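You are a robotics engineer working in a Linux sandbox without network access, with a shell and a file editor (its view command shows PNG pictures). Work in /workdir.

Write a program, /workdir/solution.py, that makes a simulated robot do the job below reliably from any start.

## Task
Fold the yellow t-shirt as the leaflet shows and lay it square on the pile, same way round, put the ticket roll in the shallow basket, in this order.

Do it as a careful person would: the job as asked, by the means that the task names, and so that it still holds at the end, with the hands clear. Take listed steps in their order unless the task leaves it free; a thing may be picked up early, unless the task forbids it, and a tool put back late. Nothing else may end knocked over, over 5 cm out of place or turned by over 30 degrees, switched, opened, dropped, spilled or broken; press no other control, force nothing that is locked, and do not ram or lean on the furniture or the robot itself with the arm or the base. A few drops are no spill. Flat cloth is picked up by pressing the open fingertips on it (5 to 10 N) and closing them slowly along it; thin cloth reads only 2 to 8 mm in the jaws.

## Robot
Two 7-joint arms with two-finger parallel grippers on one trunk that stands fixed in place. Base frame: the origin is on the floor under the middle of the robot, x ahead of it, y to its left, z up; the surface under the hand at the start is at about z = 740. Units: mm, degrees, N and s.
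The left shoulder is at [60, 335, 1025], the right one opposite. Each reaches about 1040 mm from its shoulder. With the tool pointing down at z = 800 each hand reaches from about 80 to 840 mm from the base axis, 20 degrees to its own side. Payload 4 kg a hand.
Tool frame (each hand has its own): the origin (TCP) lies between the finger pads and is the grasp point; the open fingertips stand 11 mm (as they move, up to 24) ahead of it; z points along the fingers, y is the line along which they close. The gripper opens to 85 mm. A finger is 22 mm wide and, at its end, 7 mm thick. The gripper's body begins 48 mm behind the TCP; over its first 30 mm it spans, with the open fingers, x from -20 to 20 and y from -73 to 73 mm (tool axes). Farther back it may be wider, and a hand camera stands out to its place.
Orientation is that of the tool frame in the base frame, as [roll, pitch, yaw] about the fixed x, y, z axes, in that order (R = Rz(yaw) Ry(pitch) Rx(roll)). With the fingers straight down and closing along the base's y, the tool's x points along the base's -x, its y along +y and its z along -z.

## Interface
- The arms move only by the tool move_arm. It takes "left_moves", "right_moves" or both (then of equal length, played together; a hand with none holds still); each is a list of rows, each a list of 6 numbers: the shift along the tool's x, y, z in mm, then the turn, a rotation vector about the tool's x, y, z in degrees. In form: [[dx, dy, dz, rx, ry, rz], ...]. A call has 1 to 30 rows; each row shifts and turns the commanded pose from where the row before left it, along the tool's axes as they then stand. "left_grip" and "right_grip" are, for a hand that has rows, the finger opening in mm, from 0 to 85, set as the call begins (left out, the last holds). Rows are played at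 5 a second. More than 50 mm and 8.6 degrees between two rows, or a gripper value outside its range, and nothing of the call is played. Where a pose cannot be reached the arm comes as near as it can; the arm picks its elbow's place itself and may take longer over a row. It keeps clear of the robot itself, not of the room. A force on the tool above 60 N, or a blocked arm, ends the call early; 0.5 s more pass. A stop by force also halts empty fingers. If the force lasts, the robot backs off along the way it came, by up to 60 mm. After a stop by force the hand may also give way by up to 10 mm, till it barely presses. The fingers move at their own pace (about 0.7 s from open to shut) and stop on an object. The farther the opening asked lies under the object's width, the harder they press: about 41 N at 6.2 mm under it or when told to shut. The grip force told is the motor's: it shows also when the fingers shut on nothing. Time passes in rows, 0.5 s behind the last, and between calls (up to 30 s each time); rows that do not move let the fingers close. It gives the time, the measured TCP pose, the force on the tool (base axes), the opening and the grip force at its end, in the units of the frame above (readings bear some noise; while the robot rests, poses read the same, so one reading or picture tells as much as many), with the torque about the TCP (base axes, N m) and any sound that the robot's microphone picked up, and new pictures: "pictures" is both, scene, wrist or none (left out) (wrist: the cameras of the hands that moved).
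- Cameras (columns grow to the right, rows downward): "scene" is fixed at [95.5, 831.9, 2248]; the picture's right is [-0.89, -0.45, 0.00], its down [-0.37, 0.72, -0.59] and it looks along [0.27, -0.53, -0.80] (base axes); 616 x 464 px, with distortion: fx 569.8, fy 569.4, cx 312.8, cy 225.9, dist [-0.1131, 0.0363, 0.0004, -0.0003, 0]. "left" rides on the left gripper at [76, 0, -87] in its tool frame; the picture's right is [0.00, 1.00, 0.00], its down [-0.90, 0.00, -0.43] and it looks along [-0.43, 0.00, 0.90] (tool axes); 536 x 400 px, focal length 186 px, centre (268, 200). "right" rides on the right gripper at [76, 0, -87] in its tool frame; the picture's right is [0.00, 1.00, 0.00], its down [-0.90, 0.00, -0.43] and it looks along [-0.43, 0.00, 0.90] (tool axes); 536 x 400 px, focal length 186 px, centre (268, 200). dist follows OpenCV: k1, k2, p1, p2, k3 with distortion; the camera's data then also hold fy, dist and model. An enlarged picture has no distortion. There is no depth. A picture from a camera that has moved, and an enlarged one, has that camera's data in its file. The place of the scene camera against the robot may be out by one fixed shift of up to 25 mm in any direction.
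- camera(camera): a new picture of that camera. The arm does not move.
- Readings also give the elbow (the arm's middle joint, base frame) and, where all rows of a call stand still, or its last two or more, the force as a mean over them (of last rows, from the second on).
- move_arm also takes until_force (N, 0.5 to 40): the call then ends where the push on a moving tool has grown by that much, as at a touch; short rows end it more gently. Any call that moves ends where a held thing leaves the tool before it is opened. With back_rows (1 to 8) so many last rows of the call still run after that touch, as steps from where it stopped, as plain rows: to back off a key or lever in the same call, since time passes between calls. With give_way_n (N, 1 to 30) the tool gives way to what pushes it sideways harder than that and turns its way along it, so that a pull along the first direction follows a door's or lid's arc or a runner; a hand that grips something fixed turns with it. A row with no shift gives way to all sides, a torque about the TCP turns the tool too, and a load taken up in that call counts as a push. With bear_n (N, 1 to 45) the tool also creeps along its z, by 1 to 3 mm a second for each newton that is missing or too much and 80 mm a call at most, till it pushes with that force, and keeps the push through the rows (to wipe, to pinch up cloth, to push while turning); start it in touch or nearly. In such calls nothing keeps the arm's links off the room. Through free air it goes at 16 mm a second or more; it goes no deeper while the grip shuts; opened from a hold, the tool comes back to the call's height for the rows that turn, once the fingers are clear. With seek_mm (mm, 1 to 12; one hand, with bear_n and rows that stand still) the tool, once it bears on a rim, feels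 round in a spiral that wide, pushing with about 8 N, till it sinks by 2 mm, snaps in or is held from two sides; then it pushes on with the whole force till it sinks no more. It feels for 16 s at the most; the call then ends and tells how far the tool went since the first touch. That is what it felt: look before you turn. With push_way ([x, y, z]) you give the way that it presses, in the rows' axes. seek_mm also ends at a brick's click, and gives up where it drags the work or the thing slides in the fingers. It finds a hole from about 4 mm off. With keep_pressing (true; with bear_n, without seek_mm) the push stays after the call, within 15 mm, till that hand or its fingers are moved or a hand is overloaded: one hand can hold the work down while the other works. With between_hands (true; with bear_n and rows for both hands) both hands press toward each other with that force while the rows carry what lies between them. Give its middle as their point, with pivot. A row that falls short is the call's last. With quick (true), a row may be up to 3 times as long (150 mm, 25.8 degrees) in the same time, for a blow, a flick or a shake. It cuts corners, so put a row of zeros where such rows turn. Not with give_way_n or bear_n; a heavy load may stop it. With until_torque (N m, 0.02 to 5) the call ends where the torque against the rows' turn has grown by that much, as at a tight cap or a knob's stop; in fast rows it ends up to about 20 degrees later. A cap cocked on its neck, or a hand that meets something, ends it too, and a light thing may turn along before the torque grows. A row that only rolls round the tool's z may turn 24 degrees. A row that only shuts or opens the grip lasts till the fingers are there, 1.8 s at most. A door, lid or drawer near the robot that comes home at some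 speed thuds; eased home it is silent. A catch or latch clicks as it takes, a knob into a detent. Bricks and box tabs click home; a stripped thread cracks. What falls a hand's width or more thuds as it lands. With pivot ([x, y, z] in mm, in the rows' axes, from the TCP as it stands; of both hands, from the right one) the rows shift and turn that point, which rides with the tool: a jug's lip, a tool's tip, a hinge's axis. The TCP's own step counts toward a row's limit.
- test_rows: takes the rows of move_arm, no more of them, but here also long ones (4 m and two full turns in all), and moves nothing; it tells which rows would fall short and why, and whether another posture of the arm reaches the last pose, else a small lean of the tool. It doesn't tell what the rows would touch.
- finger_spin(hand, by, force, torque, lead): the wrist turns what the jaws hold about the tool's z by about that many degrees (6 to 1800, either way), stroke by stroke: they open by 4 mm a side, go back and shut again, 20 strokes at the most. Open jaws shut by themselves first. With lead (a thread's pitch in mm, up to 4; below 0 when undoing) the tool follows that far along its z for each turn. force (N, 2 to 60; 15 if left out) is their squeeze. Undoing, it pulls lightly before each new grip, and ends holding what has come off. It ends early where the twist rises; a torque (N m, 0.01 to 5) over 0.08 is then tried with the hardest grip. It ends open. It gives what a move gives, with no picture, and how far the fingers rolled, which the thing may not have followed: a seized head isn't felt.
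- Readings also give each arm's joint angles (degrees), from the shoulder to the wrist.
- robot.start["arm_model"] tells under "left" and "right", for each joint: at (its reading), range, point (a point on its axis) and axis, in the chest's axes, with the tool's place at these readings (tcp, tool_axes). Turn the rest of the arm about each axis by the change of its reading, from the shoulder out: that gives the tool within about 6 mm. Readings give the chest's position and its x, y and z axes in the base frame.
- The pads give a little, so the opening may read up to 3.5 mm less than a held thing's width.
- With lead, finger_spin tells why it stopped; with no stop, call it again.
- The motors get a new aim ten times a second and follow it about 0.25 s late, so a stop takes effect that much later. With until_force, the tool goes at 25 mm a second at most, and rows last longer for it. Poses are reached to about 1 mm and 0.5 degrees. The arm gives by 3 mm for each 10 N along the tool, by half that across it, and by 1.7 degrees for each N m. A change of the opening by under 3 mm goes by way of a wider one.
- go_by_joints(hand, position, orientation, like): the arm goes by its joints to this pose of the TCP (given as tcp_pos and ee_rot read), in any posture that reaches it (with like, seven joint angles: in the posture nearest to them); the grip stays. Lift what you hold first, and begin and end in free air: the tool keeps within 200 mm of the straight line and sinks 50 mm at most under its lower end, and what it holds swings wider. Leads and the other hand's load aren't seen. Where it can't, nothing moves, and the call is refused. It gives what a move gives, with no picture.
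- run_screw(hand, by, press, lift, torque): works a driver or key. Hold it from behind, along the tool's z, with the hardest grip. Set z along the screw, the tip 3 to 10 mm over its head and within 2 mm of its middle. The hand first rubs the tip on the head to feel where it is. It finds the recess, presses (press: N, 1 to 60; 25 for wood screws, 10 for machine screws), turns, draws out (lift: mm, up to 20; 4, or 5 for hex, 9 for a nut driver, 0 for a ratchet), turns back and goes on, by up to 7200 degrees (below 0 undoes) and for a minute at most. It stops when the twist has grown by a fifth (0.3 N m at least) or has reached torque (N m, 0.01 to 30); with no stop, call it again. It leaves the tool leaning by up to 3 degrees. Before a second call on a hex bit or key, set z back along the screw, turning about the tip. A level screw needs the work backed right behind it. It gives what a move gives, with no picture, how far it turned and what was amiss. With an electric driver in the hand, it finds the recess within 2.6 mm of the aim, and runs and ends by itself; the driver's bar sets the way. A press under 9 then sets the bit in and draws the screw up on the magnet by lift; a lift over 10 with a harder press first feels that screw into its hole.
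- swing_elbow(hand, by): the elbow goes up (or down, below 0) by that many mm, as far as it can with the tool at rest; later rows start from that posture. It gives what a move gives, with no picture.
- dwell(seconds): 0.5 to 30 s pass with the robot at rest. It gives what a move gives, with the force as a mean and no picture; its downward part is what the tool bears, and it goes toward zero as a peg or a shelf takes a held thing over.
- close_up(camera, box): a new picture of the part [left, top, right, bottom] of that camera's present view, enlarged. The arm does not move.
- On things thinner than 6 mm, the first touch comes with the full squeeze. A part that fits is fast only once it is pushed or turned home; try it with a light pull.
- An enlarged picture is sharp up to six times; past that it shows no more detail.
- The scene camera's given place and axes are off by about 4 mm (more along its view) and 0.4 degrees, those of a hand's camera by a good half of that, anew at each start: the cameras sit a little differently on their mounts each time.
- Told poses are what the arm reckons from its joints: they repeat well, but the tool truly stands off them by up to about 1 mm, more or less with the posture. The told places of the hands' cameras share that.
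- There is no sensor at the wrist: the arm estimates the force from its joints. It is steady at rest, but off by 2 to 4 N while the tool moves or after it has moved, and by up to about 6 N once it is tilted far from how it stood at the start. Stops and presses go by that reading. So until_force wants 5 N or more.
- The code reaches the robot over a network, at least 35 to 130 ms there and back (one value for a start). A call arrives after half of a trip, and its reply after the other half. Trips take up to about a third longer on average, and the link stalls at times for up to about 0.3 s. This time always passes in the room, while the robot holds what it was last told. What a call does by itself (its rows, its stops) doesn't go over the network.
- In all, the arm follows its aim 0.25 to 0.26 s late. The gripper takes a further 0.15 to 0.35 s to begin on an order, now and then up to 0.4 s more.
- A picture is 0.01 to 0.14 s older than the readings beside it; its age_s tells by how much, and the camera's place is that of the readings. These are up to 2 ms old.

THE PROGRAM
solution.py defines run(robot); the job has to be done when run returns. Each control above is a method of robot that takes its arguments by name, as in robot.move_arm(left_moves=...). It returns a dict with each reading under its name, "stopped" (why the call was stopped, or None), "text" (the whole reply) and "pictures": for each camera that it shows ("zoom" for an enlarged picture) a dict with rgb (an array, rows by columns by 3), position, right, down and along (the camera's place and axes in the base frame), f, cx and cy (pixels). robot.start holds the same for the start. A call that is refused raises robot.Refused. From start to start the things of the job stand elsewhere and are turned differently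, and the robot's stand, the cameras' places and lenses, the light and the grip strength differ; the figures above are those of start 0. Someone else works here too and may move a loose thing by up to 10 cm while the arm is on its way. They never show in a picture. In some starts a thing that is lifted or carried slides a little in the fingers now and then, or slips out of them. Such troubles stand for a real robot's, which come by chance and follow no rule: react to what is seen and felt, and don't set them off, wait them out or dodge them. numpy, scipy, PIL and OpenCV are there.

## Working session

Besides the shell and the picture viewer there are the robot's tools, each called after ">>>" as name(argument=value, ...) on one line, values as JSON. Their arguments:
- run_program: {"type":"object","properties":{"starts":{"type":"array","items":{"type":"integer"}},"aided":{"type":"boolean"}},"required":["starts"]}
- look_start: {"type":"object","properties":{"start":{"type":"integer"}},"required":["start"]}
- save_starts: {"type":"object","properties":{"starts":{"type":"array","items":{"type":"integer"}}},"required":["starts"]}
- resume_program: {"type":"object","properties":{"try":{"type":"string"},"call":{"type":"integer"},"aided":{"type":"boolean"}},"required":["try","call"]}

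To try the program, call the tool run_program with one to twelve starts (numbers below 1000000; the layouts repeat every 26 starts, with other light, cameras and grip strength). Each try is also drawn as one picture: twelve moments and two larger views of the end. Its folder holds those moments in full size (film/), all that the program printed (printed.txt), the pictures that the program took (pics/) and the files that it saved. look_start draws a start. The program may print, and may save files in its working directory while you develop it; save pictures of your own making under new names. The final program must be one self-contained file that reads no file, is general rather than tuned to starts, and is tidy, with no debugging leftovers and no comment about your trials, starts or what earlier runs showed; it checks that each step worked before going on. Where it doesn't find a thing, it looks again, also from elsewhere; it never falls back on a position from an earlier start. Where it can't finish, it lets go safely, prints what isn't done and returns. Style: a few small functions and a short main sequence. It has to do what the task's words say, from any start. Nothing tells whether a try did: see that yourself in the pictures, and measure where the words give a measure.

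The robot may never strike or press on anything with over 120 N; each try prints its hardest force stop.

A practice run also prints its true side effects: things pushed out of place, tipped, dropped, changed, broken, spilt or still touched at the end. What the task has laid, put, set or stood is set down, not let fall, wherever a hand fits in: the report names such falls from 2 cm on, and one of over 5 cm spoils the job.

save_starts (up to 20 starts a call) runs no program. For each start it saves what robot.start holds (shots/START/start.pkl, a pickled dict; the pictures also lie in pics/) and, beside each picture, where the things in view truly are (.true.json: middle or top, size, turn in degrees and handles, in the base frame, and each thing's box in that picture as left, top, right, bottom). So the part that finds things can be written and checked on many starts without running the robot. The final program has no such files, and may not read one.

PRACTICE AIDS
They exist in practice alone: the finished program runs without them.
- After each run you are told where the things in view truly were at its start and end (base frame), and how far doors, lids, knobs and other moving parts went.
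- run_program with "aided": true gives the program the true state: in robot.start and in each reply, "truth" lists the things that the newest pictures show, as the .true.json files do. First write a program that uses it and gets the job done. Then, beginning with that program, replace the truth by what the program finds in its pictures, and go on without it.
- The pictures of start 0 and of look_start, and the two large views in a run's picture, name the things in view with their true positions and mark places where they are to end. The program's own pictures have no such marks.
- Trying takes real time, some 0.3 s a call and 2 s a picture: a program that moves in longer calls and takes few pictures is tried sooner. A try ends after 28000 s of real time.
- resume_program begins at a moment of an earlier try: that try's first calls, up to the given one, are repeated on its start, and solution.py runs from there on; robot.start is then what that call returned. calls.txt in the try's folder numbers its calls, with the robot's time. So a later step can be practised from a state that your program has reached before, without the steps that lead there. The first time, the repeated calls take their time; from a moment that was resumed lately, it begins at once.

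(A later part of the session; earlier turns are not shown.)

```bash
cd /workdir && wc -l src/*.py && cat src/10_head.py src/20_arms.py
```

```text
   63 src/10_head.py
  193 src/20_arms.py
  155 src/30_plan.py
  111 src/40_shirt.py
  105 src/50_site.py
  219 src/60_spread.py
  149 src/70_fold.py
   70 src/80_roll.py
   16 src/90_main.py
   77 src/99_dev.py
 1158 total
"""Fold the yellow t-shirt as the leaflet shows, lay it on the pile, then put the ticket roll in the basket.

Lengths are in mm and angles in degrees. Pictures are redrawn as plans of the table, seen from above.
"""
from contextlib import suppress
from itertools import combinations, permutations, product
from types import SimpleNamespace

import cv2
import numpy as np
from scipy.ndimage import maximum_filter1d, uniform_filter1d
from scipy.spatial.distance import cdist
from scipy.spatial.transform import Rotation

TABLE = 740.0
HANDS = ("left", "right")
SIDE = {"left": 1, "right": -1}
OTHER = {"left": "right", "right": "left"}


class Trouble(Exception):
    """The job cannot go on."""


class Mishap(Trouble):
    """A step went wrong; the shirt has to be spread out again."""


class NotOnTable(Mishap):
    """The shirt is not to be seen where it is spread out."""


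class OutOfReach(Mishap):
    def __init__(self, hand):
        super().__init__(f"a place is out of the {hand} hand's reach")
        self.hand = hand


def unit(vector):
    return np.asarray(vector, float) / max(np.linalg.norm(vector), 1e-9)


def heading(angle):
    return np.array([np.cos(np.radians(angle)), np.sin(np.radians(angle))])


def angle_of(vector):
    return np.degrees(np.arctan2(vector[1], vector[0]))


def wrap(angle, period=360):
    return (angle + period / 2) % period - period / 2


def to_table(frame, points):
    """Table coordinates of points given as (along, across) in a frame (x, y, angle)."""
    return frame[:2] + np.asarray(points, float) @ [heading(frame[2]), heading(frame[2] + 90)]


def to_frame(frame, points):
    return (np.asarray(points, float) - frame[:2]) @ np.transpose([heading(frame[2]), heading(frame[2] + 90)])


# ---------------------------------------------------------------- the arms
# A pose is (x, y, z, yaw, lean x, lean y): the shut fingertips, with z counted from the table,
# the way the camera side faces, and how far the fingers lean from straight down toward x and y.

SHOULDER = {hand: np.array([60, 335 * SIDE[hand], 1025 - TABLE]) for hand in HANDS}
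UPPER_ARM, FOREARM, WRIST_TO_TIP, TCP_TO_TIP = 421, 314, 334, 24
EASY_POSTURE = [0, 20, 0, 85, 0, 75, 0]
UP = np.array([0, 0, 1, 0, 0, 0])
LEANS = np.array([(x, y) for x in range(-81, 82, 3) for y in range(-81, 82, 3) if x * x + y * y < 82 ** 2], float)
GIRTH = np.array([22, 50, 55, 48, 48, 48, 30, 38, 45, 45, 45, 52, 50, 50, 50])

HAND_SHAPE = np.array([(x * thick, y * wide, -back) for x in (-1, 1) for y in (-1, 0, 1) for back, thick, wide in
                       [(0, 11, 25), (20, 11, 30), (40, 14, 38), (55, 20, 54), (90, 20, 70), (105, 38, 45)]]
                      + [(x, y, -100) for x in (60, 96) for y in (-25, 25)])
OVER_TABLE = np.where(HAND_SHAPE[:, 2] < -30, 12, -50)


def rotation(poses):
    poses = np.asarray(poses, float)
    zero = 0 * poses[..., 3]
    lean = Rotation.from_rotvec(np.stack([poses[..., 5], -poses[..., 4], zero], -1), degrees=True)
    return lean * Rotation.from_euler("xyz", np.stack([zero + 180, zero, poses[..., 3]], -1), degrees=True)


def arm_shape(hand, poses):
    """For each pose, how the arm strains to reach it with its elbow up (inf if it cannot), and points along the arm (see GIRTH)."""
    axes = rotation(poses).as_matrix()
    tip, side, along, shoulder = poses[:, :3], axes[..., 0], axes[..., 2], SHOULDER[hand]
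    wrist = tip - WRIST_TO_TIP * along
    span = np.linalg.norm(wrist - shoulder, axis=1, keepdims=True)
    out = (wrist - shoulder) / span
    up = ([0, 0, 1] - out * out[:, 2:]) / np.sqrt(1.0001 - out[:, 2:] ** 2)
    ahead = (span ** 2 + UPPER_ARM ** 2 - FOREARM ** 2) / (2 * span)
    elbow = shoulder + ahead * out + np.sqrt(np.maximum(UPPER_ARM ** 2 - ahead ** 2, 0)) * up
    forearm = (wrist - elbow) / FOREARM
    bend = np.sum(forearm * along, 1)
    twist = np.sum(forearm * side, 1) / np.sqrt(1.0001 - np.minimum(bend ** 2, 1))
    reached = ((span[:, 0] > 305) & (span[:, 0] < 729) & (bend > -0.28) & (twist > -0.85) & (out[:, 2] < 0.93)
               & (wrist[:, 0] > 185) & (abs(poses[:, 3] - angle_of(out.T)) < 165) & (abs(poses[:, 3]) <= 150))
    points = ([tip - back * along for back in (15, 70, 130, 200, 270, WRIST_TO_TIP)]
              + [tip - 115 * along + 75 * side, tip - 185 * along + 55 * side]
              + [wrist + part * (elbow - wrist) for part in (0.25, 0.5, 0.75, 1)]
              + [elbow + part * (shoulder - elbow) for part in (0.2, 0.4, 0.6)])
    strain = 2 * np.maximum(span[:, 0] - 705, 0) + 2 * np.maximum(np.hypot(*poses[:, 4:].T) - 66, 0)
    return np.where(reached, strain, np.inf), np.stack(points, 1)


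def too_low(poses, relief):
    """By how much the hand would have to rise from each pose to clear the things on the table."""
    points = poses[:, None, :3] + HAND_SHAPE @ rotation(poses).inv().as_matrix()
    return np.maximum(np.maximum(sample(relief, points[..., :2]), OVER_TABLE) - points[..., 2], 0).max(1)


def options(hand, tip, yaws, lean=(0, 0), swivel=0, level=False, relief=None):
    """Reachable poses at a point, the nearest to one of the yaws and to the lean first, with their cost and arm points.

    Level poses keep both fingertips at one height, as a pinch needs.
    """
    rows = []
    for yaw, turn in product(yaws, range(-swivel, swivel + 1, 15)):
        leans = np.outer(range(-54, 55, 3), heading(yaw + turn)) if level else LEANS
        rows += [(yaw + turn, *each, 0.8 * abs(turn) + 0.05 * abs(yaw)) for each in leans.tolist()]
    poses = np.c_[np.tile(tip, (len(rows), 1)), np.array(rows)[:, :3]]
    cost = np.array(rows)[:, 3] + np.linalg.norm(poses[:, 4:] - lean, axis=1)
    if relief is not None:
        cost += 8 * too_low(poses, relief)
    strain, points = arm_shape(hand, poses)
    cost += strain
    order = np.argsort(cost, kind="stable")[:np.isfinite(cost).sum()]
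    if not len(order):
        raise OutOfReach(hand)
    order = order[np.unique(np.geomspace(1, len(order), 130).astype(int)) - 1]
    return poses[order], cost[order], points[order]


def choose(choices):
    """One pose for each hand out of its options: the best that keep the arms clear of each other."""
    if len(choices) == 1:
        return {hand: poses[0] for hand, (poses, _, _) in choices.items()}
    (poses_l, cost_l, points_l), (poses_r, cost_r, points_r) = choices["left"], choices["right"]
    gaps = cdist(points_l.reshape(-1, 3), points_r.reshape(-1, 3)).reshape(len(poses_l), len(GIRTH), len(poses_r), -1)
    gap = (gaps - GIRTH - GIRTH[:, None, None]).min((1, 3))
    left, right = np.unravel_index(np.argmin(cost_l[:, None] + cost_r + 3 * np.maximum(35 - gap, 0)), gap.shape)
    if gap[left, right] < -8:
        raise Mishap("the arms would meet")
    return {"left": poses_l[left], "right": poses_r[right]}


def shifted(poses, x=0, y=0, z=0):
    return {hand: pose + [x, y, z, 0, 0, 0] for hand, pose in poses.items()}


def raised(poses, by):
    """The poses higher up and a little nearer to the robot, so that they stay within reach."""
    return shifted(poses, x=-0.2 * by, z=by)


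class Arms:
    """Moves the hands through poses and takes pictures with their cameras."""

    def __init__(self, robot):
        self.robot, self.reply = robot, robot.start
        self.pose = {hand: self.measured(hand) for hand in HANDS}
        self.relief = np.full(GRID.shape[:2], -50.0)
        self.opening = {hand: self.width(hand) for hand in HANDS}

    def measured(self, hand):
        turn = Rotation.from_euler("xyz", self.reply[hand + "_ee_rot"], degrees=True)
        along = turn.apply([0, 0, 1])
        tip = np.array(self.reply[hand + "_tcp_pos"]) + TCP_TO_TIP * along - [0, 0, TABLE]
        pose = np.array([*tip, 0, *unit(along[:2]) * np.degrees(np.arccos(np.clip(-along[2], -1, 1)))])
        yaw = -angle_of((rotation(pose).inv() * turn).apply([1, 0, 0]))
        wound = angle_of(tip - SHOULDER[hand]) - SIDE[hand] * self.reply[hand + "_joint angles"][6]
        pose[3] = wound + wrap(yaw - wound)
        return pose

    def width(self, hand):
        return self.reply[hand + "_grip_width"]

    def push(self, hand):
        return self.reply[hand + "_ft_force"][2]

    def steps(self, stops, length):
        """Short steps in straight lines from where the hands are through the stops."""
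        steps = [{hand: self.pose[hand] for hand in stops[0]}]
        for stop in stops:
            changes = np.array([stop[hand] - steps[-1][hand] for hand in stop]).reshape(-1, 2, 3)
            count = int(np.max(np.linalg.norm(changes, axis=2) / [length, 7.4])) + 1
            lines = [np.linspace(steps[-1][hand], stop[hand], count + 1)[1:] for hand in stop]
            steps += [dict(zip(stop, poses)) for poses in zip(*lines)]
        return steps[1:]

    def rows(self, hand, steps):
        poses = np.array([self.pose[hand]] + [step[hand] for step in steps])
        turns = rotation(poses)
        shifts = np.diff(poses[:, :3] - turns.apply([0, 0, TCP_TO_TIP]), axis=0)
        return np.c_[turns[:-1].inv().apply(shifts), (turns[:-1].inv() * turns[1:]).as_rotvec(degrees=True)].tolist()

    def move(self, *stops, step=45, opening=None, tries=3, **settings):
        """Go through the stops, each {hand: pose}, rising over things in the way. False if the hands did not get there."""
        hands = list(stops[0])
        DEV.lifted = max(too_low(pose[None], self.relief)[0] for each in self.steps(stops, step) for pose in each.values())  # DEV
        steps = self.steps([{hand: pose + UP * too_low(pose[None], self.relief) for hand, pose in each.items()}
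                            for each in self.steps(stops, step)], 46)
        if opening is not None:
            self.opening.update(dict.fromkeys(hands, opening))
            settings.update({hand + "_grip": float(opening) for hand in hands})
        self.reply = self.robot.move_arm(**{hand + "_moves": self.rows(hand, steps[:30]) for hand in hands}, **settings)
        reached = {hand: self.measured(hand) for hand in hands}
        short = [max(abs(reached[hand] - each[hand]).max() for hand in hands) for each in steps[:30]]
        astray = self.reply["stopped"] or short[-1] > 12 or "out of reach" in self.reply["text"]
        self.pose.update(reached if astray else steps[:30][-1])
        if self.reply["stopped"]:
            return False
        if short[-1] > 20:
            return tries > 1 and self.move(*steps[np.argmin(short) + 1:] or steps[-1:], tries=tries - 1, **settings)
        return len(steps) <= 30 or self.move(*steps[30:], tries=tries, **settings)

    def stand(self, poses):
        """Bring empty hands to poses high over the table, and unwind an arm that has got twisted."""
        self.move(poses, opening=85)
        for hand, pose in poses.items():
            joints = np.array(self.reply[hand + "_joint angles"])
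            if (abs(joints[[0, 2, 4]]).max() > 115 or joints[5] < 0) and self.pose[hand][2] > 200:
                log("!! unwind", hand, joints)  # DEV
                turn = rotation(pose)
                with suppress(self.robot.Refused):
                    self.reply = self.robot.go_by_joints(
                        hand=hand, position=(pose[:3] + [0, 0, TABLE] - turn.apply([0, 0, TCP_TO_TIP])).tolist(),
                        orientation=turn.as_euler("xyz", degrees=True).tolist(), like=EASY_POSTURE)
                self.pose[hand] = self.measured(hand)

    def grip(self, hands, width, rows=2):
        """Set the opening; a tilted hand rises as it opens, so that its lower finger does not dig in."""
        rise = {hand: 0.1 + max(width - self.width(hand), 0) / 2 * abs(rotation(self.pose[hand]).as_matrix()[2, 1]) for hand in hands}
        creep = [{hand: self.pose[hand] + UP * rise[hand] * (i + 1) / rows for hand in hands} for i in range(rows)]
        return self.move(*creep, opening=width)

    def picture(self, hand, region=None):
        """A picture from a hand's camera, enlarged to the given points of the table if there are any."""
        if region is None:
            return self.robot.camera(camera=hand)["pictures"][hand]
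        first = self.robot.start["pictures"][hand]
        began = Rotation.from_euler("xyz", self.robot.start[hand + "_ee_rot"], degrees=True)
        turn = rotation(self.pose[hand])
        in_tool = turn.inv().apply(np.c_[region, np.zeros(len(region))] - self.pose[hand][:3]) + [0, 0, TCP_TO_TIP]
        rays = began.apply(in_tool) + self.robot.start[hand + "_tcp_pos"] - first["position"]
        pixels = rays @ np.transpose([first["right"], first["down"]]) / np.maximum(rays @ first["along"], 1)[:, None]
        pixels = np.clip(pixels * first["f"] + [first["cx"], first["cy"]], 0, [first["rgb"].shape[1], 228])
        box = [int(value) for value in (*pixels.min(0), *pixels.max(0))]
        return self.robot.close_up(camera=hand, box=box)["pictures"]["zoom"]
```

```bash
cd /workdir && cat src/30_plan.py src/40_shirt.py
```

```text
# ---------------------------------------------------------------- plans of the table

CELL = 2.0
ORIGIN = np.array([150.0, -1000.0])
GRID = ORIGIN + CELL * np.stack(np.meshgrid(np.arange(450), np.arange(1000)), -1)
FINGERS_IN_VIEW = 0.13


def project(picture, points, lowest):
    """Pixel columns and rows of points; -1 for those behind the camera or too low in the picture."""
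    axes = np.transpose([picture["right"], picture["down"], picture["along"]])
    x, y, depth = np.moveaxis((points - picture["position"]) @ axes, -1, 0)
    seen = (depth > 1) & (y < lowest * depth)
    scale = picture["f"] / np.maximum(depth, 1)
    return np.where(seen, [x * scale + picture["cx"] - 0.5, y * scale + picture["cy"] - 0.5], -1).astype(np.float32)


def plan(picture, height, lowest=FINGERS_IN_VIEW):
    """The picture redrawn on the level plane at this height over the table, sorted by colour."""
    points = np.dstack([GRID, np.full(GRID.shape[:2], TABLE + height)])
    smooth = cv2.GaussianBlur(np.ascontiguousarray(picture["rgb"]), (0, 0), 0.7)
    columns, rows = project(picture, points, lowest)
    seen = (columns >= 0) & (columns <= smooth.shape[1] - 1) & (rows >= 0) & (rows <= smooth.shape[0] - 1)
    rgb = cv2.remap(smooth, columns, rows, cv2.INTER_LINEAR) * seen[..., None]
    grey = rgb.min(2) > 0.6 * rgb.max(2)
    white = np.percentile(rgb[grey][::7], 75, axis=0) if grey.sum() > 500 else np.full(3, 180)
    red, green, blue = np.moveaxis(rgb * (180 / white).astype(np.float32), -1, 0)
    return SimpleNamespace(
        rgb=rgb, seen=seen, grey=grey,
        yellow=(blue < 0.66 * green - 2) & (green > 0.6 * red) & (red > 0.9 * green),
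        blue=(blue > 1.45 * red + 4) & (blue > 1.2 * green),
        pink=(red > 1.27 * green + 5) & (blue > 0.97 * green) & (green > 0.2 * red))


def cells(points):
    return np.round((np.asarray(points) - ORIGIN) / CELL).astype(np.int32)


def sample(image, points):
    index = np.clip(cells(points), 0, np.array(image.shape[1::-1]) - 1)
    return image[index[..., 1], index[..., 0]]


def draw(polygon):
    return cv2.fillPoly(np.zeros(GRID.shape[:2], np.uint8), [cells(polygon)], 1) > 0


def distance_to(mask):
    return CELL * np.minimum(cv2.distanceTransform((~mask).astype(np.uint8), cv2.DIST_L2, 5), 1e4)


def outside_of(mask):
    """The distance to a mask's rim, negative within it."""
    return distance_to(mask) - distance_to(~mask)


def grow(mask, by):
    return distance_to(mask) <= by if by >= 0 else distance_to(~mask) > -by


def area(mask):
    return np.count_nonzero(mask) * CELL ** 2


def blobs(mask, least):
    """The patches of a mask with their holes filled, largest first."""
    contours, _ = cv2.findContours(mask.astype(np.uint8), cv2.RETR_EXTERNAL, cv2.CHAIN_APPROX_SIMPLE)
    large = [c for c in contours if cv2.contourArea(c) * CELL ** 2 >= least]
    return [draw(ORIGIN + CELL * c[:, 0]) for c in sorted(large, key=cv2.contourArea, reverse=True)]


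def box_round(mask):
    """The smallest rectangle round a mask: its frame, along the longer side, and its size."""
    centre, size, angle = cv2.minAreaRect(GRID[mask].astype(np.float32))
    return SimpleNamespace(frame=np.array([*centre, wrap(angle + 90 * (size[0] < size[1]), 180)]),
                           size=np.array([max(size), min(size)]) + CELL / 2)


def corners_of(box, margin=0):
    return to_table(box.frame, (box.size / 2 + margin) * [[1, 1], [1, -1], [-1, -1], [-1, 1]])


# ---------------------------------------------------------------- the things on the table

BASKET_SIZE, BASKET_HEIGHT, BASKET_FLOOR = np.array([236, 206]), 60, 4
PILE_SIZE, PILE_HEIGHT = np.array([220, 182]), 42
ROLL_WIDTH, ROLL_HEIGHT = 52, 30
LEAFLET_WIDTH, LEAFLET_HEIGHT, LEAFLET_SLOPE = 430, 275, 1.38
ICON_HEIGHT, ICON_PITCH, ICON_TO_FOOT = 68, 133, 44


def find_basket(picture):
    view = plan(picture, BASKET_HEIGHT)
    for blob in blobs(grow(grow(view.blue | view.yellow, 4), -4), 30000):
        if area(blob & view.blue) > 12000:
            box = box_round(grow(grow(blob & view.blue, -2), 2))
            if np.all(abs(box.size - BASKET_SIZE - 15) < 35) and area(blob) > 0.8 * box.size.prod():
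                return SimpleNamespace(frame=box.frame, size=BASKET_SIZE + 4)
    return None


def find_pile(picture):
    """The pile, with its frame pointing from the collar to the fold, as the lollipop's stick does."""
    view = plan(picture, PILE_HEIGHT - 6)
    for blob in blobs(grow(grow(view.yellow, 4), -4), 28000):
        box = box_round(blob)
        if np.all(abs(box.size - PILE_SIZE - 6) < 22) and area(blob & view.pink) > 200:
            printed = grow(blob, -8) & ~view.yellow
            stick = GRID[printed] - GRID[blob & view.pink].mean(0)
            stick = stick[np.linalg.norm(stick, axis=1) > 42].sum(0)
            box.frame[2] += 180 * (stick @ heading(box.frame[2]) <= 0)
            return box
    return None


def find_roll(picture):
    view = plan(picture, ROLL_HEIGHT - 4)
    for blob in blobs(view.pink, 1100):
        box = box_round(blob)
        if 36 < box.size[1] < 64 and box.size[0] < 90 and area(blob & view.pink) > 0.5 * box.size.prod():
            around = grow(blob, 16) & ~grow(blob, 6)
            if view.seen[around].all() and np.mean((view.grey | view.blue)[around]) > 0.5:
                return box
    return None


def find_leaflet(picture):
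    """The frame of the leaflet's foot, pointing into the leaflet, from its lower row of drawings."""
    marks = [GRID[blob].mean(0) for blob in blobs(plan(picture, ICON_HEIGHT).yellow, 1200) if area(blob) < 9000]
    for right, middle, left in combinations(sorted(marks, key=lambda mark: mark[1]), 3):
        if abs(np.linalg.norm(left - right) - 2 * ICON_PITCH) < 20 and np.linalg.norm(left + right - 2 * middle) < 30:
            angle = angle_of(left - right) - 90
            return np.array([*((left + middle + right) / 3 - ICON_TO_FOOT * heading(angle)), angle])
    return None


def find_edge(picture, y):
    """The x of the table's front edge: where the darker floor gives way to the table top."""
    view = plan(picture, 0)
    rows = abs(GRID[:, 0, 1] - y) < 100
    light = np.log(np.median(view.rgb[rows, :, 0], axis=0) + 1.0)
    seen = view.seen[rows].all(0)
    step = (light[4:] - light[:-4]) * (seen[4:] & seen[:-4] & (GRID[0, 4:, 0] < 520))
    edges = np.flatnonzero(step > 0.18)
    return GRID[0, edges[-1], 0] + 2 * CELL if len(edges) else None


def find_lobes(cloth):
    """The ends that stick out of a heap, largest first: the middle of each and the way it points."""
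    core = grow(grow(cloth, -45), 45)
    centre = GRID[cloth].mean(0)
    middles = [GRID[lobe].mean(0) for lobe in blobs(cloth & ~grow(core, 5), 150)]
    return [(middle, angle_of(middle - centre)) for middle in middles] + [(centre, 0.0)]


# ---------------------------------------------------------------- the shirt's shape
# Points of the shirt are (along, across), from the middle of the collar toward the hem.

LENGTH, HALF_BODY = 430, 156
HALF_OUTLINE = np.array([(18, 0), (14, 32), (0, 55), (39, 135), (96, 230), (184, 192), (178, 157), (LENGTH, HALF_BODY)])
MIDDLE = np.array([210.0, 0.0])
HEM_AMISS = 7.5


def dotted(corners):
    return np.vstack([np.linspace(a, b, int(np.linalg.norm(np.subtract(b, a)) // 12) + 1, endpoint=False)
                      for a, b in zip(corners, corners[1:])])


OUTLINE = dotted(np.vstack([HALF_OUTLINE, HALF_OUTLINE[::-1] * [1, -1]]))
WITHIN = np.array(list(product(range(60, 400, 40), range(-120, 121, 40))))


def rim_of(cloth):
    """Points 4 mm apart round the cloth, anticlockwise."""
    contour = cv2.findContours(cloth.astype(np.uint8), cv2.RETR_EXTERNAL, cv2.CHAIN_APPROX_NONE)[0][0]
    corners = ORIGIN + CELL * cv2.approxPolyDP(contour, 0.9, True)[::-1, 0]
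    run = np.r_[0, np.cumsum(np.linalg.norm(np.roll(corners, -1, 0) - corners, axis=1))]
    return np.transpose([np.interp(np.arange(0, run[-1], 4), run[:-1], axis, period=run[-1]) for axis in corners.T])


def square_in(cloth, facing):
    """The rectangle that folded cloth fills, pointing about this way, and how far the rim strays out of it and into it."""
    rim = rim_of(cloth)
    chords = (np.roll(rim, 10, 0) - rim) @ [1, 1j]
    frame = np.r_[0, 0, facing + wrap(np.angle(np.sum(chords ** 4), deg=True) / 4 - facing, 90)]
    low, high = np.percentile(to_frame(frame, GRID[cloth]), [5, 95], axis=0)
    frame[:2], size = to_table(frame, (low + high) / 2), (high - low) / 0.9
    strays = (abs(to_frame(frame, rim)) - size / 2).max(1)
    return SimpleNamespace(frame=frame, size=size, cloth=cloth, bulge=strays.max(), dent=-strays.min())


def straightness(points):
    """The direction of a run of points and how far they stray from a straight line."""
    direction = angle_of(points[-4:].mean(0) - points[:4].mean(0))
    return direction, to_frame(np.r_[0, 0, direction], points)[:, 1].std()


def stitching(picture, rim):
    """How clearly a thin dark line runs just inside each point of the rim, from 0 to 1."""
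    inward = heading(angle_of((np.roll(rim, -3, 0) - np.roll(rim, 3, 0)).T) + 90).T
    points = np.insert(rim + np.arange(4, 25)[:, None, None] * inward, 2, TABLE + 4, axis=2)
    light = cv2.remap(picture["rgb"][..., :2].sum(2, dtype=np.float32), *project(picture, points, FINGERS_IN_VIEW), cv2.INTER_LINEAR)
    light = uniform_filter1d(np.log(light + 1), 11, mode="wrap")
    return np.clip((np.minimum(light[:-10], light[10:]) - light[5:-5]).max(0) / 0.07, 0, 1)


def end_of(points, way, inset=16):
    """Where to pinch the end of the cloth that sticks out farthest this way, and the way that end points."""
    end = points[np.argmax(points @ heading(way))]
    outward = unit(end - points[np.linalg.norm(points - end, axis=1) < 30].mean(0))
    return end - inset * outward, angle_of(outward)


def corner_of(points, way, side, insets):
    """A point near one corner of the cloth's edge that points this way: so far in from that edge and from the side."""
    points = points[points @ heading(way) > np.max(points @ heading(way)) - 100]
    corner = points[np.argmax(points @ heading(way + 45 * side))]
    return to_table(np.r_[corner, way], np.multiply(insets, [-1, -side]))


def find_hem(cloth, pictures):
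    """The way the hem points, if the rim shows it: a straight stitched edge across the whole width of the body."""
    rim, points = rim_of(cloth), GRID[::2, ::2][cloth[::2, ::2]]
    stitched = np.max([stitching(picture, rim) for picture in pictures], 0)
    least, hem = HEM_AMISS, None
    for first in range(0, len(rim), 2):
        run = np.arange(first, first + 54) % len(rim)
        direction, stray = straightness(rim[run])
        along, across = to_frame(np.r_[rim[run].mean(0), direction - 90], points).T
        width = np.ptp(across[along > -130]) + 2 * CELL
        filled = 4 * area(along > -130) / (130 * width)
        amiss = (stray + 12 * (1 - np.percentile(stitched[run], 35)) + max(abs(width - 309) - 20, 0) / 4
                 + max(along.max() - 10, 0) / 2 + 70 * max(0.94 - filled, 0))
        if amiss < least:
            least, hem = amiss, wrap(direction - 90)
    DEV.amiss = least  # DEV
    return hem


def lettered(view, cloth):
    """Whether the green lettering of the shirt's front shows."""
    red, green, _ = view.rgb[grow(cloth, -20) & view.seen].T + 1.0
    return len(red) > 0 and area(red / green < 0.75 * np.median(red / green)) > 40


def find_body(cloth, frame):
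    """The frame of the shirt, lying about in this frame, from its side seams; its width; and how much of the seams runs evenly."""
    for _ in range(2):
        along, across = to_frame(frame, GRID[cloth]).T
        collar = np.percentile(along, 98) + 8 - LENGTH
        rows = collar + np.arange(210, 391, 10)
        left, right = np.transpose([np.percentile(across[np.argsort(abs(along - row))[:300]], [100, 0]) for row in rows])
        width = np.median(left - right)
        even = abs(left - right - width) < 10
        slope, offset = np.polyfit(rows, (left + right) / 2, 1, w=even + 0.01)
        frame = np.r_[to_table(frame, (collar, offset + slope * collar)), frame[2] + angle_of((1, slope))]
    return SimpleNamespace(frame=frame, width=width, even=even.mean())


def lies_open(seen, body):
    """Whether the cloth fills the shirt's outline, the sleeves apart, and keeps within it."""
    outline, trunk = (draw(to_table(body.frame, points)) for points in (OUTLINE, OUTLINE.clip([0, -HALF_BODY], [LENGTH, HALF_BODY])))
    bare, spare = trunk & seen.known & (seen.outside > 22), seen.cloth & seen.known & ~grow(outline, 10)
    log("## open", area(bare), area(spare), body)  # DEV
    return abs(body.width - 310) < 24 and body.even > 0.7 and area(bare) < 2000 and area(spare) < 4000
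```

```bash
cd /workdir && cat src/50_site.py src/60_spread.py
```

```text
# ---------------------------------------------------------------- looking round

VIEW_HEIGHT = 350


def hover(hand, place, height=VIEW_HEIGHT, ahead=0):
    """The pose from which a hand's camera looks down on a place."""
    return choose({hand: options(hand, [place[0] - 65, place[1], height], [0], (ahead, 0))})


def search(arms, hand, find, name, near):
    """Look for a thing from over a place, then from elsewhere until it shows."""
    for x, y, ahead in [(0, 0, 6), (60, 0, 25), (0, 220, 10), (0, -220, 10), (60, 220, 30), (60, -220, 30), (0, 400 * SIDE[hand], 10)]:
        arms.stand(hover(hand, np.add(near, [x, y]), ahead=ahead))
        if (found := find(arms.picture(hand))) is not None:
            return found
    raise Trouble(f"the {name} was not found")


def locate(arms, hand, find, name, box):
    """Measure a thing from straight above, following it if it is no longer where it was."""
    for _ in range(4):
        place = box.frame[:2]
        arms.stand(hover(hand, place, 290))
        picture = arms.picture(hand, place + [[-170, -170], [-170, 170], [170, 170], [170, -170]])
        found = find(picture)
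        box = found or search(arms, hand, find, name, place)
        box.picture = picture
        if found and np.linalg.norm(box.frame[:2] - place) < 40:
            break
    return box


class Site:
    """The table as seen: what stands on it, and the free place where the shirt is spread out."""

    def __init__(self, arms):
        near = {hand: np.array([470, 335 * SIDE[hand]]) for hand in HANDS}
        arms.stand({**hover("left", near["left"], ahead=6), **hover("right", near["right"], ahead=6)})
        self.basket = search(arms, "left", find_basket, "basket", near["left"])
        self.pile = locate(arms, "right", find_pile, "pile", search(arms, "right", find_pile, "pile", near["right"]))
        middle = (self.basket.frame[:2] + self.pile.frame[:2]) / 2
        hand = "left" if middle[1] > 0 else "right"
        self.edge = search(arms, hand, lambda picture: find_edge(picture, middle[1]), "table's edge", middle - [50, 0])
        self.leaflet = search(arms, hand, find_leaflet, "leaflet", middle + [90, 0])
        self.roll = find_roll(arms.picture(hand))
        self.update()

    def update(self):
        taken = to_frame(self.leaflet, GRID)[..., 0] > 0
        taken |= (self.relief() > 0) | (GRID[..., 1] > self.basket.frame[1]) | (GRID[..., 1] < self.pile.frame[1])
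        self.room = outside_of(taken)
        self.spread = min(self.placings(range(-90, 100, 6), range(-24, 25, 4)), key=self.crowding)
        self.centre = to_table(self.spread, MIDDLE)

    def relief(self, without=()):
        """A plan of the heights that the hands must stay above."""
        depth, across = np.moveaxis(to_frame(self.leaflet, GRID), -1, 0)
        heights = np.where((depth > 0) & (abs(across) < LEAFLET_WIDTH / 2), np.minimum(LEAFLET_SLOPE * depth, LEAFLET_HEIGHT), -50)
        for thing, height in (self.roll, ROLL_HEIGHT), (self.pile, PILE_HEIGHT), (self.basket, BASKET_HEIGHT):
            if thing and not any(thing is other for other in without):
                heights[draw(corners_of(thing, 3))] = height + 8
        return heights

    def placings(self, depths, angles):
        return [np.array([self.edge + depth, y, angle]) for depth in depths for angle in angles
                for y in np.arange(self.pile.frame[1] + 220, self.basket.frame[1] - 220, 10)]

    def crowding(self, frame):
        """How badly the shirt would lie in this frame: against things, over the edge or far to one side."""
        outline = to_table(frame, OUTLINE)
        hem = to_table(frame, [(LENGTH, HALF_BODY), (LENGTH, -HALF_BODY)])
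        return (np.sum(np.maximum(22 - sample(self.room, outline), 0) ** 2)
                + 1e5 * np.sum(sample(self.room, to_table(frame, WITHIN)) < 0)
                + 8 * np.sum(np.maximum(35 - sample(self.room, hem), 0) ** 2)
                + 0.4 * np.sum(np.maximum(self.edge + 15 - outline[:, 0], 0) ** 2)
                + 6 * frame[2] ** 2 + 2 * abs(frame[1]) + max(abs(frame[1]) - 180, 0) ** 2 + frame[0])

    def look(self, arms):
        """The shirt on the table as the cameras of the free hands see it."""
        hands = [hand for hand in HANDS if not holds(arms, hand)]
        ahead = (self.centre[0] - 450) / 9
        arms.stand({hand: hover(hand, (530, self.centre[1] + 170 * SIDE[hand]), 385, ahead)[hand] for hand in hands})
        region = [(x, self.centre[1] + y) for x in (self.edge - 40, self.centre[0] + 280) for y in (-310, 310)]
        return self.read([arms.picture(hand, region) for hand in hands])

    def read(self, pictures):
        views = [plan(picture, 4) for picture in pictures]
        pile = draw(corners_of(self.pile, 16))
        known = (views[0].seen | views[-1].seen) & ~pile & (to_frame(self.leaflet, GRID)[..., 0] < 12)
        cloth = known & np.all([view.yellow | view.pink | ~view.seen for view in views], 0)
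        if self.roll:
            cloth &= ~(draw(corners_of(self.roll, 15)) & (views[0].pink | views[-1].pink))
        patches = blobs(grow(grow(grow(cloth, -3), 9), -6), 8000)
        free = (self.room > 28) & (GRID[..., 0] > self.edge + 8)
        cloth = max(patches, key=lambda patch: area(patch & free), default=~free)
        if area(cloth & free) < 3000:
            raise NotOnTable("the shirt does not lie free on the table")
        DEV.seen = dict(views=views, pictures=pictures)  # DEV
        return SimpleNamespace(cloth=cloth, free=GRID[cloth & free], hem=find_hem(cloth, pictures), outside=outside_of(cloth),
                               known=known & (GRID[..., 0] > self.edge), face_up=any(lettered(view, cloth) for view in views))


# ---------------------------------------------------------------- handling cloth

PINCH_WIDTH, PINCH_HEIGHT, PINCH_FORCE, THINNEST = 32, -2.0, 9.0, 1.0
LAYER, GIVE_PER_NEWTON = 2.0, 0.3
UPRIGHT, APART = dict.fromkeys(HANDS, (0, 0)), {hand: (0, -8 * SIDE[hand]) for hand in HANDS}
UNTURNED = dict.fromkeys(HANDS, 0)


def press(arms, poses, width, lowest):
    """Set the open fingertips down at the poses and adjust their height until they press lightly."""
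    if not arms.move(raised(poses, 110), shifted(poses, z=66), shifted(poses, z=22), opening=width):
        raise Mishap("the hands were stopped on their way to the cloth")
    free = {hand: arms.push(hand) for hand in poses}
    arms.move(shifted(poses, z=6), poses)
    for _ in range(5):
        rise = {hand: max(GIVE_PER_NEWTON * (arms.push(hand) - free[hand] - PINCH_FORCE), lowest - arms.pose[hand][2]) for hand in poses}
        if all(-1.2 < change < 2 for change in rise.values()):
            break
        arms.move({hand: arms.pose[hand] + UP * rise[hand] for hand in poses})


def pinch(arms, spots, width=PINCH_WIDTH, layers=2, floor=0, leans=UPRIGHT, swivel=30, either_way=True):
    """Pinch lying cloth at {hand: (point, direction in which the fingers close)}; the camera faces to the right of that."""
    height = floor + PINCH_HEIGHT + LAYER * (layers - 2)
    halves = np.arange(-3, 4) if either_way else np.zeros(1)
    choices = {hand: (pose[None], np.zeros(1), arm_shape(hand, pose[None])[1]) for hand, pose in arms.pose.items()}
    for hand, (point, closing) in spots.items():
        choices[hand] = options(hand, [*point, height], closing - 90 + 180 * halves, leans[hand], swivel, level=True, relief=arms.relief)
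    poses = {hand: pose + UP * 9 * np.sin(np.radians(np.hypot(*pose[4:]))) for hand, pose in choose(choices).items() if hand in spots}
    press(arms, poses, width, floor + PINCH_HEIGHT - 2)
    arms.grip(spots, 0)
    if not all(holds(arms, hand) for hand in spots):
        raise Mishap("the fingers did not get hold of the cloth")


def holds(arms, hand):
    return arms.opening[hand] == 0 and arms.width(hand) > THINNEST


def release(arms, hands, away=(0, 0)):
    """Open those of the hands that are at the cloth and draw them back the way they point, then up."""
    if hands := [hand for hand in hands if arms.opening[hand] == 0 or arms.pose[hand][2] < 70]:
        arms.grip(hands, PINCH_WIDTH + 4)
        poses = shifted({hand: arms.pose[hand] - np.r_[rotation(arms.pose[hand]).apply([0, 0, 30]), 0, 0, 0] for hand in hands}, *away)
        arms.move(poses, shifted(poses, z=30), raised(poses, 70))


def carrying(arms, stop, turns=UNTURNED, leans=APART):
    """Poses for a stop {hand: (x, y, z)}, moved as a whole if a hand does not reach it."""
    for _ in range(25):
        try:
            return choose({hand: options(hand, tip, np.clip([arms.pose[hand][3] + turns[hand]], -150, 150), leans[hand], 30)
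                           for hand, tip in stop.items()})
        except OutOfReach as error:
            out = (stop[error.hand] - SHOULDER[error.hand]) * [1, 1, 0]
            stop = {hand: tip + 12 * unit(out) * np.sign(500 - np.linalg.norm(out)) for hand, tip in stop.items()}
    raise Mishap("the cloth cannot be carried there")


def carry(arms, *poses, step=45):
    if not (arms.move(*poses, step=step) and all(holds(arms, hand) for hand in poses[0])):
        raise Mishap("the cloth slipped or the hands were stopped")


def line_of(arms):
    """The line between the hands: its middle, its length and the direction square to it, away from the robot."""
    left, right = arms.pose["left"][:2], arms.pose["right"][:2]
    return (left + right) / 2, np.linalg.norm(left - right), wrap(angle_of(left - right) - 90)


def abreast(middle, height, span, facing):
    return {hand: np.r_[middle + SIDE[hand] * span / 2 * heading(facing + 90), height] for hand in HANDS}


def sweep(arms, frame, path, turns=UNTURNED):
    """Carry cloth along a frame with the hands abreast, through a path of (along, height, span)."""
    carry(arms, *[carrying(arms, abreast(to_table(frame, (along, 0)), height, span, frame[2]), turns) for along, height, span in path])


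def stand_aside(arms, site, hand):
    arms.stand(hover(hand, (500, site.centre[1] + 480 * SIDE[hand])))


def trail(arms, site, hand, side, outward):
    """Lift the shirt by one end, which now points this way, and lay it out in a line with that end to one side."""
    shape = [(0, side * y) for y in range(-240, 211, 30)] + [(x, y) for x in (-50, 50) for y in (-130, 0, 130)]

    def crowding(frame):
        points = to_table(frame, shape)
        room = np.minimum(sample(site.room, points), points[:, 0] - site.edge)
        return np.sum(np.maximum(50 - room, 0) ** 2) + frame[2] ** 2 + 3 * np.linalg.norm(frame[:2] - site.centre)
    line, start = min(site.placings(range(120, 300, 15), range(-45, 46, 5)), key=crowding), arms.pose[hand]
    end = next(end for end in range(200, -1, -5) if sample(site.room, to_table(line, (0, side * end))) > 50 or end == 0)
    turns = {hand: wrap(start[3] + line[2] + 90 * side - outward) - start[3]}
    path = [(end - 460, 500), (end - 450, 420), (end - 150, 125), (end - 14, 24), (end, 10)]
    log("## trail", line, end, turns)  # DEV
    carry(arms, *[carrying(arms, {hand: np.r_[start[:2], max(height, start[2])]}) for height in (250, 520)],
          *[carrying(arms, {hand: np.r_[to_table(line, (0, side * across)), height]}, turns) for across, height in path])
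    release(arms, [hand], away=10 * side * heading(line[2] + 90))


def lower(arms, site):
    """Set down whatever cloth the hands still hold, in the free place, and let go of it."""
    for hand in HANDS:
        if holds(arms, hand) and (arms.pose[hand][2] > 70 or arms.pose[hand][0] < site.edge + 60):
            release(arms, [OTHER[hand]])
            stand_aside(arms, site, OTHER[hand])
            with suppress(Mishap):
                trail(arms, site, hand, SIDE[hand], 90 * SIDE[hand])
    release(arms, HANDS)


# ---------------------------------------------------------------- spreading the shirt out

WIDEST, HEM_SPAN, SHALLOW = 510, 282, 360


def take_from_basket(arms, site):
    """Lift the shirt by an end that sticks out of the heap, unless the basket is empty."""
    stand_aside(arms, site, "right")
    for attempt in range(6):
        site.basket = locate(arms, "left", find_basket, "basket", site.basket)
        site.update()
        heaps = blobs(plan(site.basket.picture, 20).yellow & draw(corners_of(site.basket)), 5000)
        arms.relief = site.relief(without=[site.basket] if heaps else [])
        if not heaps:
            return
        lobes = find_lobes(heaps[0])
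        point, outward = lobes[attempt // 2 % len(lobes)]
        point = to_table(site.basket.frame, np.clip(to_frame(site.basket.frame, point), 38 - BASKET_SIZE / 2, BASKET_SIZE / 2 - 38))
        try:
            pinch(arms, {"left": (point, outward + 90)}, width=45, layers=4, floor=BASKET_FLOOR)
            arms.move(shifted({"left": arms.pose["left"]}, z=BASKET_HEIGHT + 20))
            arms.relief = site.relief()
            return trail(arms, site, "left", -1, outward)
        except Mishap as mishap:
            log("!! MISHAP", mishap)  # DEV
            lower(arms, site)
    raise Trouble("the shirt could not be lifted out of the basket")


def take_off_pile(arms, site):
    """Bring the shirt back to the middle of the table from the top of the pile."""
    stand_aside(arms, site, "left")
    arms.relief = site.relief(without=[site.pile])
    try:
        pinch(arms, {"right": (to_table(site.pile.frame, (40, 0)), site.pile.frame[2])}, width=60, layers=4, floor=PILE_HEIGHT)
        arms.move(shifted({"right": arms.pose["right"]}, z=120))
    finally:
        arms.relief = site.relief()
    lower(arms, site)


def hold_up(arms, ends, frame, along, widest):
    """Pinch ends {hand: (point, way it points)}, lift them to this place in a frame and draw the cloth taut. Gives a slack span."""
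    pinch(arms, {hand: (point, outward + 90) for hand, (point, outward) in ends.items()})
    middle, span, facing = line_of(arms)
    turns = {hand: frame[2] - facing - wrap(outward - facing - 90 * SIDE[hand]) for hand, (_, outward) in ends.items()}
    span = min(span - 8, widest)
    carry(arms, carrying(arms, abreast(0.8 * middle + 0.2 * to_table(frame, (along, 0)), 130, span, facing)))
    sweep(arms, frame, [(along, 430, span)], {**UNTURNED, **turns})
    if span > widest - 12:
        return span
    taut = not arms.move(carrying(arms, abreast(line_of(arms)[0], 430, widest, frame[2])), step=5, until_force=5)
    log("## span", line_of(arms)[1], turns)  # DEV
    if not all(holds(arms, hand) for hand in HANDS):
        raise Mishap("the cloth slipped out of the fingers")
    return line_of(arms)[1] * (0.96 if taut else 1)


def draw_over_edge(arms, site, ends, widest, depth):
    """Let the shirt hang by two ends in front of the table and draw it up over the edge, which smooths it, at most so deep."""
    edge = (site.edge - site.spread[0]) / heading(site.spread[2])[0]
    span, end = hold_up(arms, ends, site.spread, edge + 160, widest), min(edge + depth, LENGTH - 28)
    sweep(arms, site.spread, [(edge - 50, 415, span), (edge - 55, 235, span), (end - 190, 105, span),
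                              (end - 14, 22, min(span, 360)), (end, 6, min(span, 350))])


def bare_the_hem(arms, site):
    """Take the shirt by its two far ends, then with one hand at a time by the end that hung lowest, until the hem shows."""
    seen = site.look(arms)
    longest = max(range(0, 180, 5), key=lambda way: np.ptp(seen.free @ heading(way)))
    ways = {"left": longest, "right": longest + 180}
    for changing in sorted(2 * HANDS) * 2:
        note("bare", seen, hem=seen.hem)  # DEV
        if seen.hem is not None:
            release(arms, HANDS)
            return seen
        draw_over_edge(arms, site, {hand: end_of(seen.free, ways[hand]) for hand in HANDS if not holds(arms, hand)}, WIDEST, SHALLOW)
        release(arms, [changing])
        seen, ways = site.look(arms), dict.fromkeys(HANDS, site.spread[2] + 180)
    raise Mishap("the hem did not show")


def lay_by_hem(arms, site, seen):
    """Lay the shirt face down, hem away; if the arms would cross for that, lay it by one side, which is a step toward it."""
    face_up = seen.face_up or abs(seen.hem) > 115
    facing = wrap(seen.hem + 180 * face_up)
    if abs(facing) > 115:
        side = -1 if seen.hem > 0 else 1
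        ends = [end_of(seen.free, seen.hem + side * turn) for turn in (45, 110)]
        draw_over_edge(arms, site, dict(zip(HANDS[::side], ends)), WIDEST, SHALLOW)
    else:
        corners = [corner_of(seen.free, seen.hem, side, (4, 16)) for side in ((-1, 1) if face_up else (1, -1))]
        draw_over_edge(arms, site, {hand: (point, facing + 90 * SIDE[hand]) for hand, point in zip(HANDS, corners)}, HEM_SPAN, LENGTH)
    release(arms, HANDS, away=8 * heading(site.spread[2]))


def spread_out(arms, site):
    """Regrasp and lay the shirt until it lies flat and face down, collar toward the robot. Gives what is seen and its body."""
    seen = bare_the_hem(arms, site)
    for _ in range(4):
        lay_by_hem(arms, site, seen)
        seen = site.look(arms)
        body = find_body(seen.cloth, site.spread)
        note("spread", seen, hem=seen.hem, fit=(body.width, body.frame))  # DEV
        if not seen.face_up and abs(wrap(seen.hem or 0)) < 40 and lies_open(seen, body):
            return seen, body
        if seen.hem is None:
            break
    raise Mishap("the shirt does not lie flat")
```

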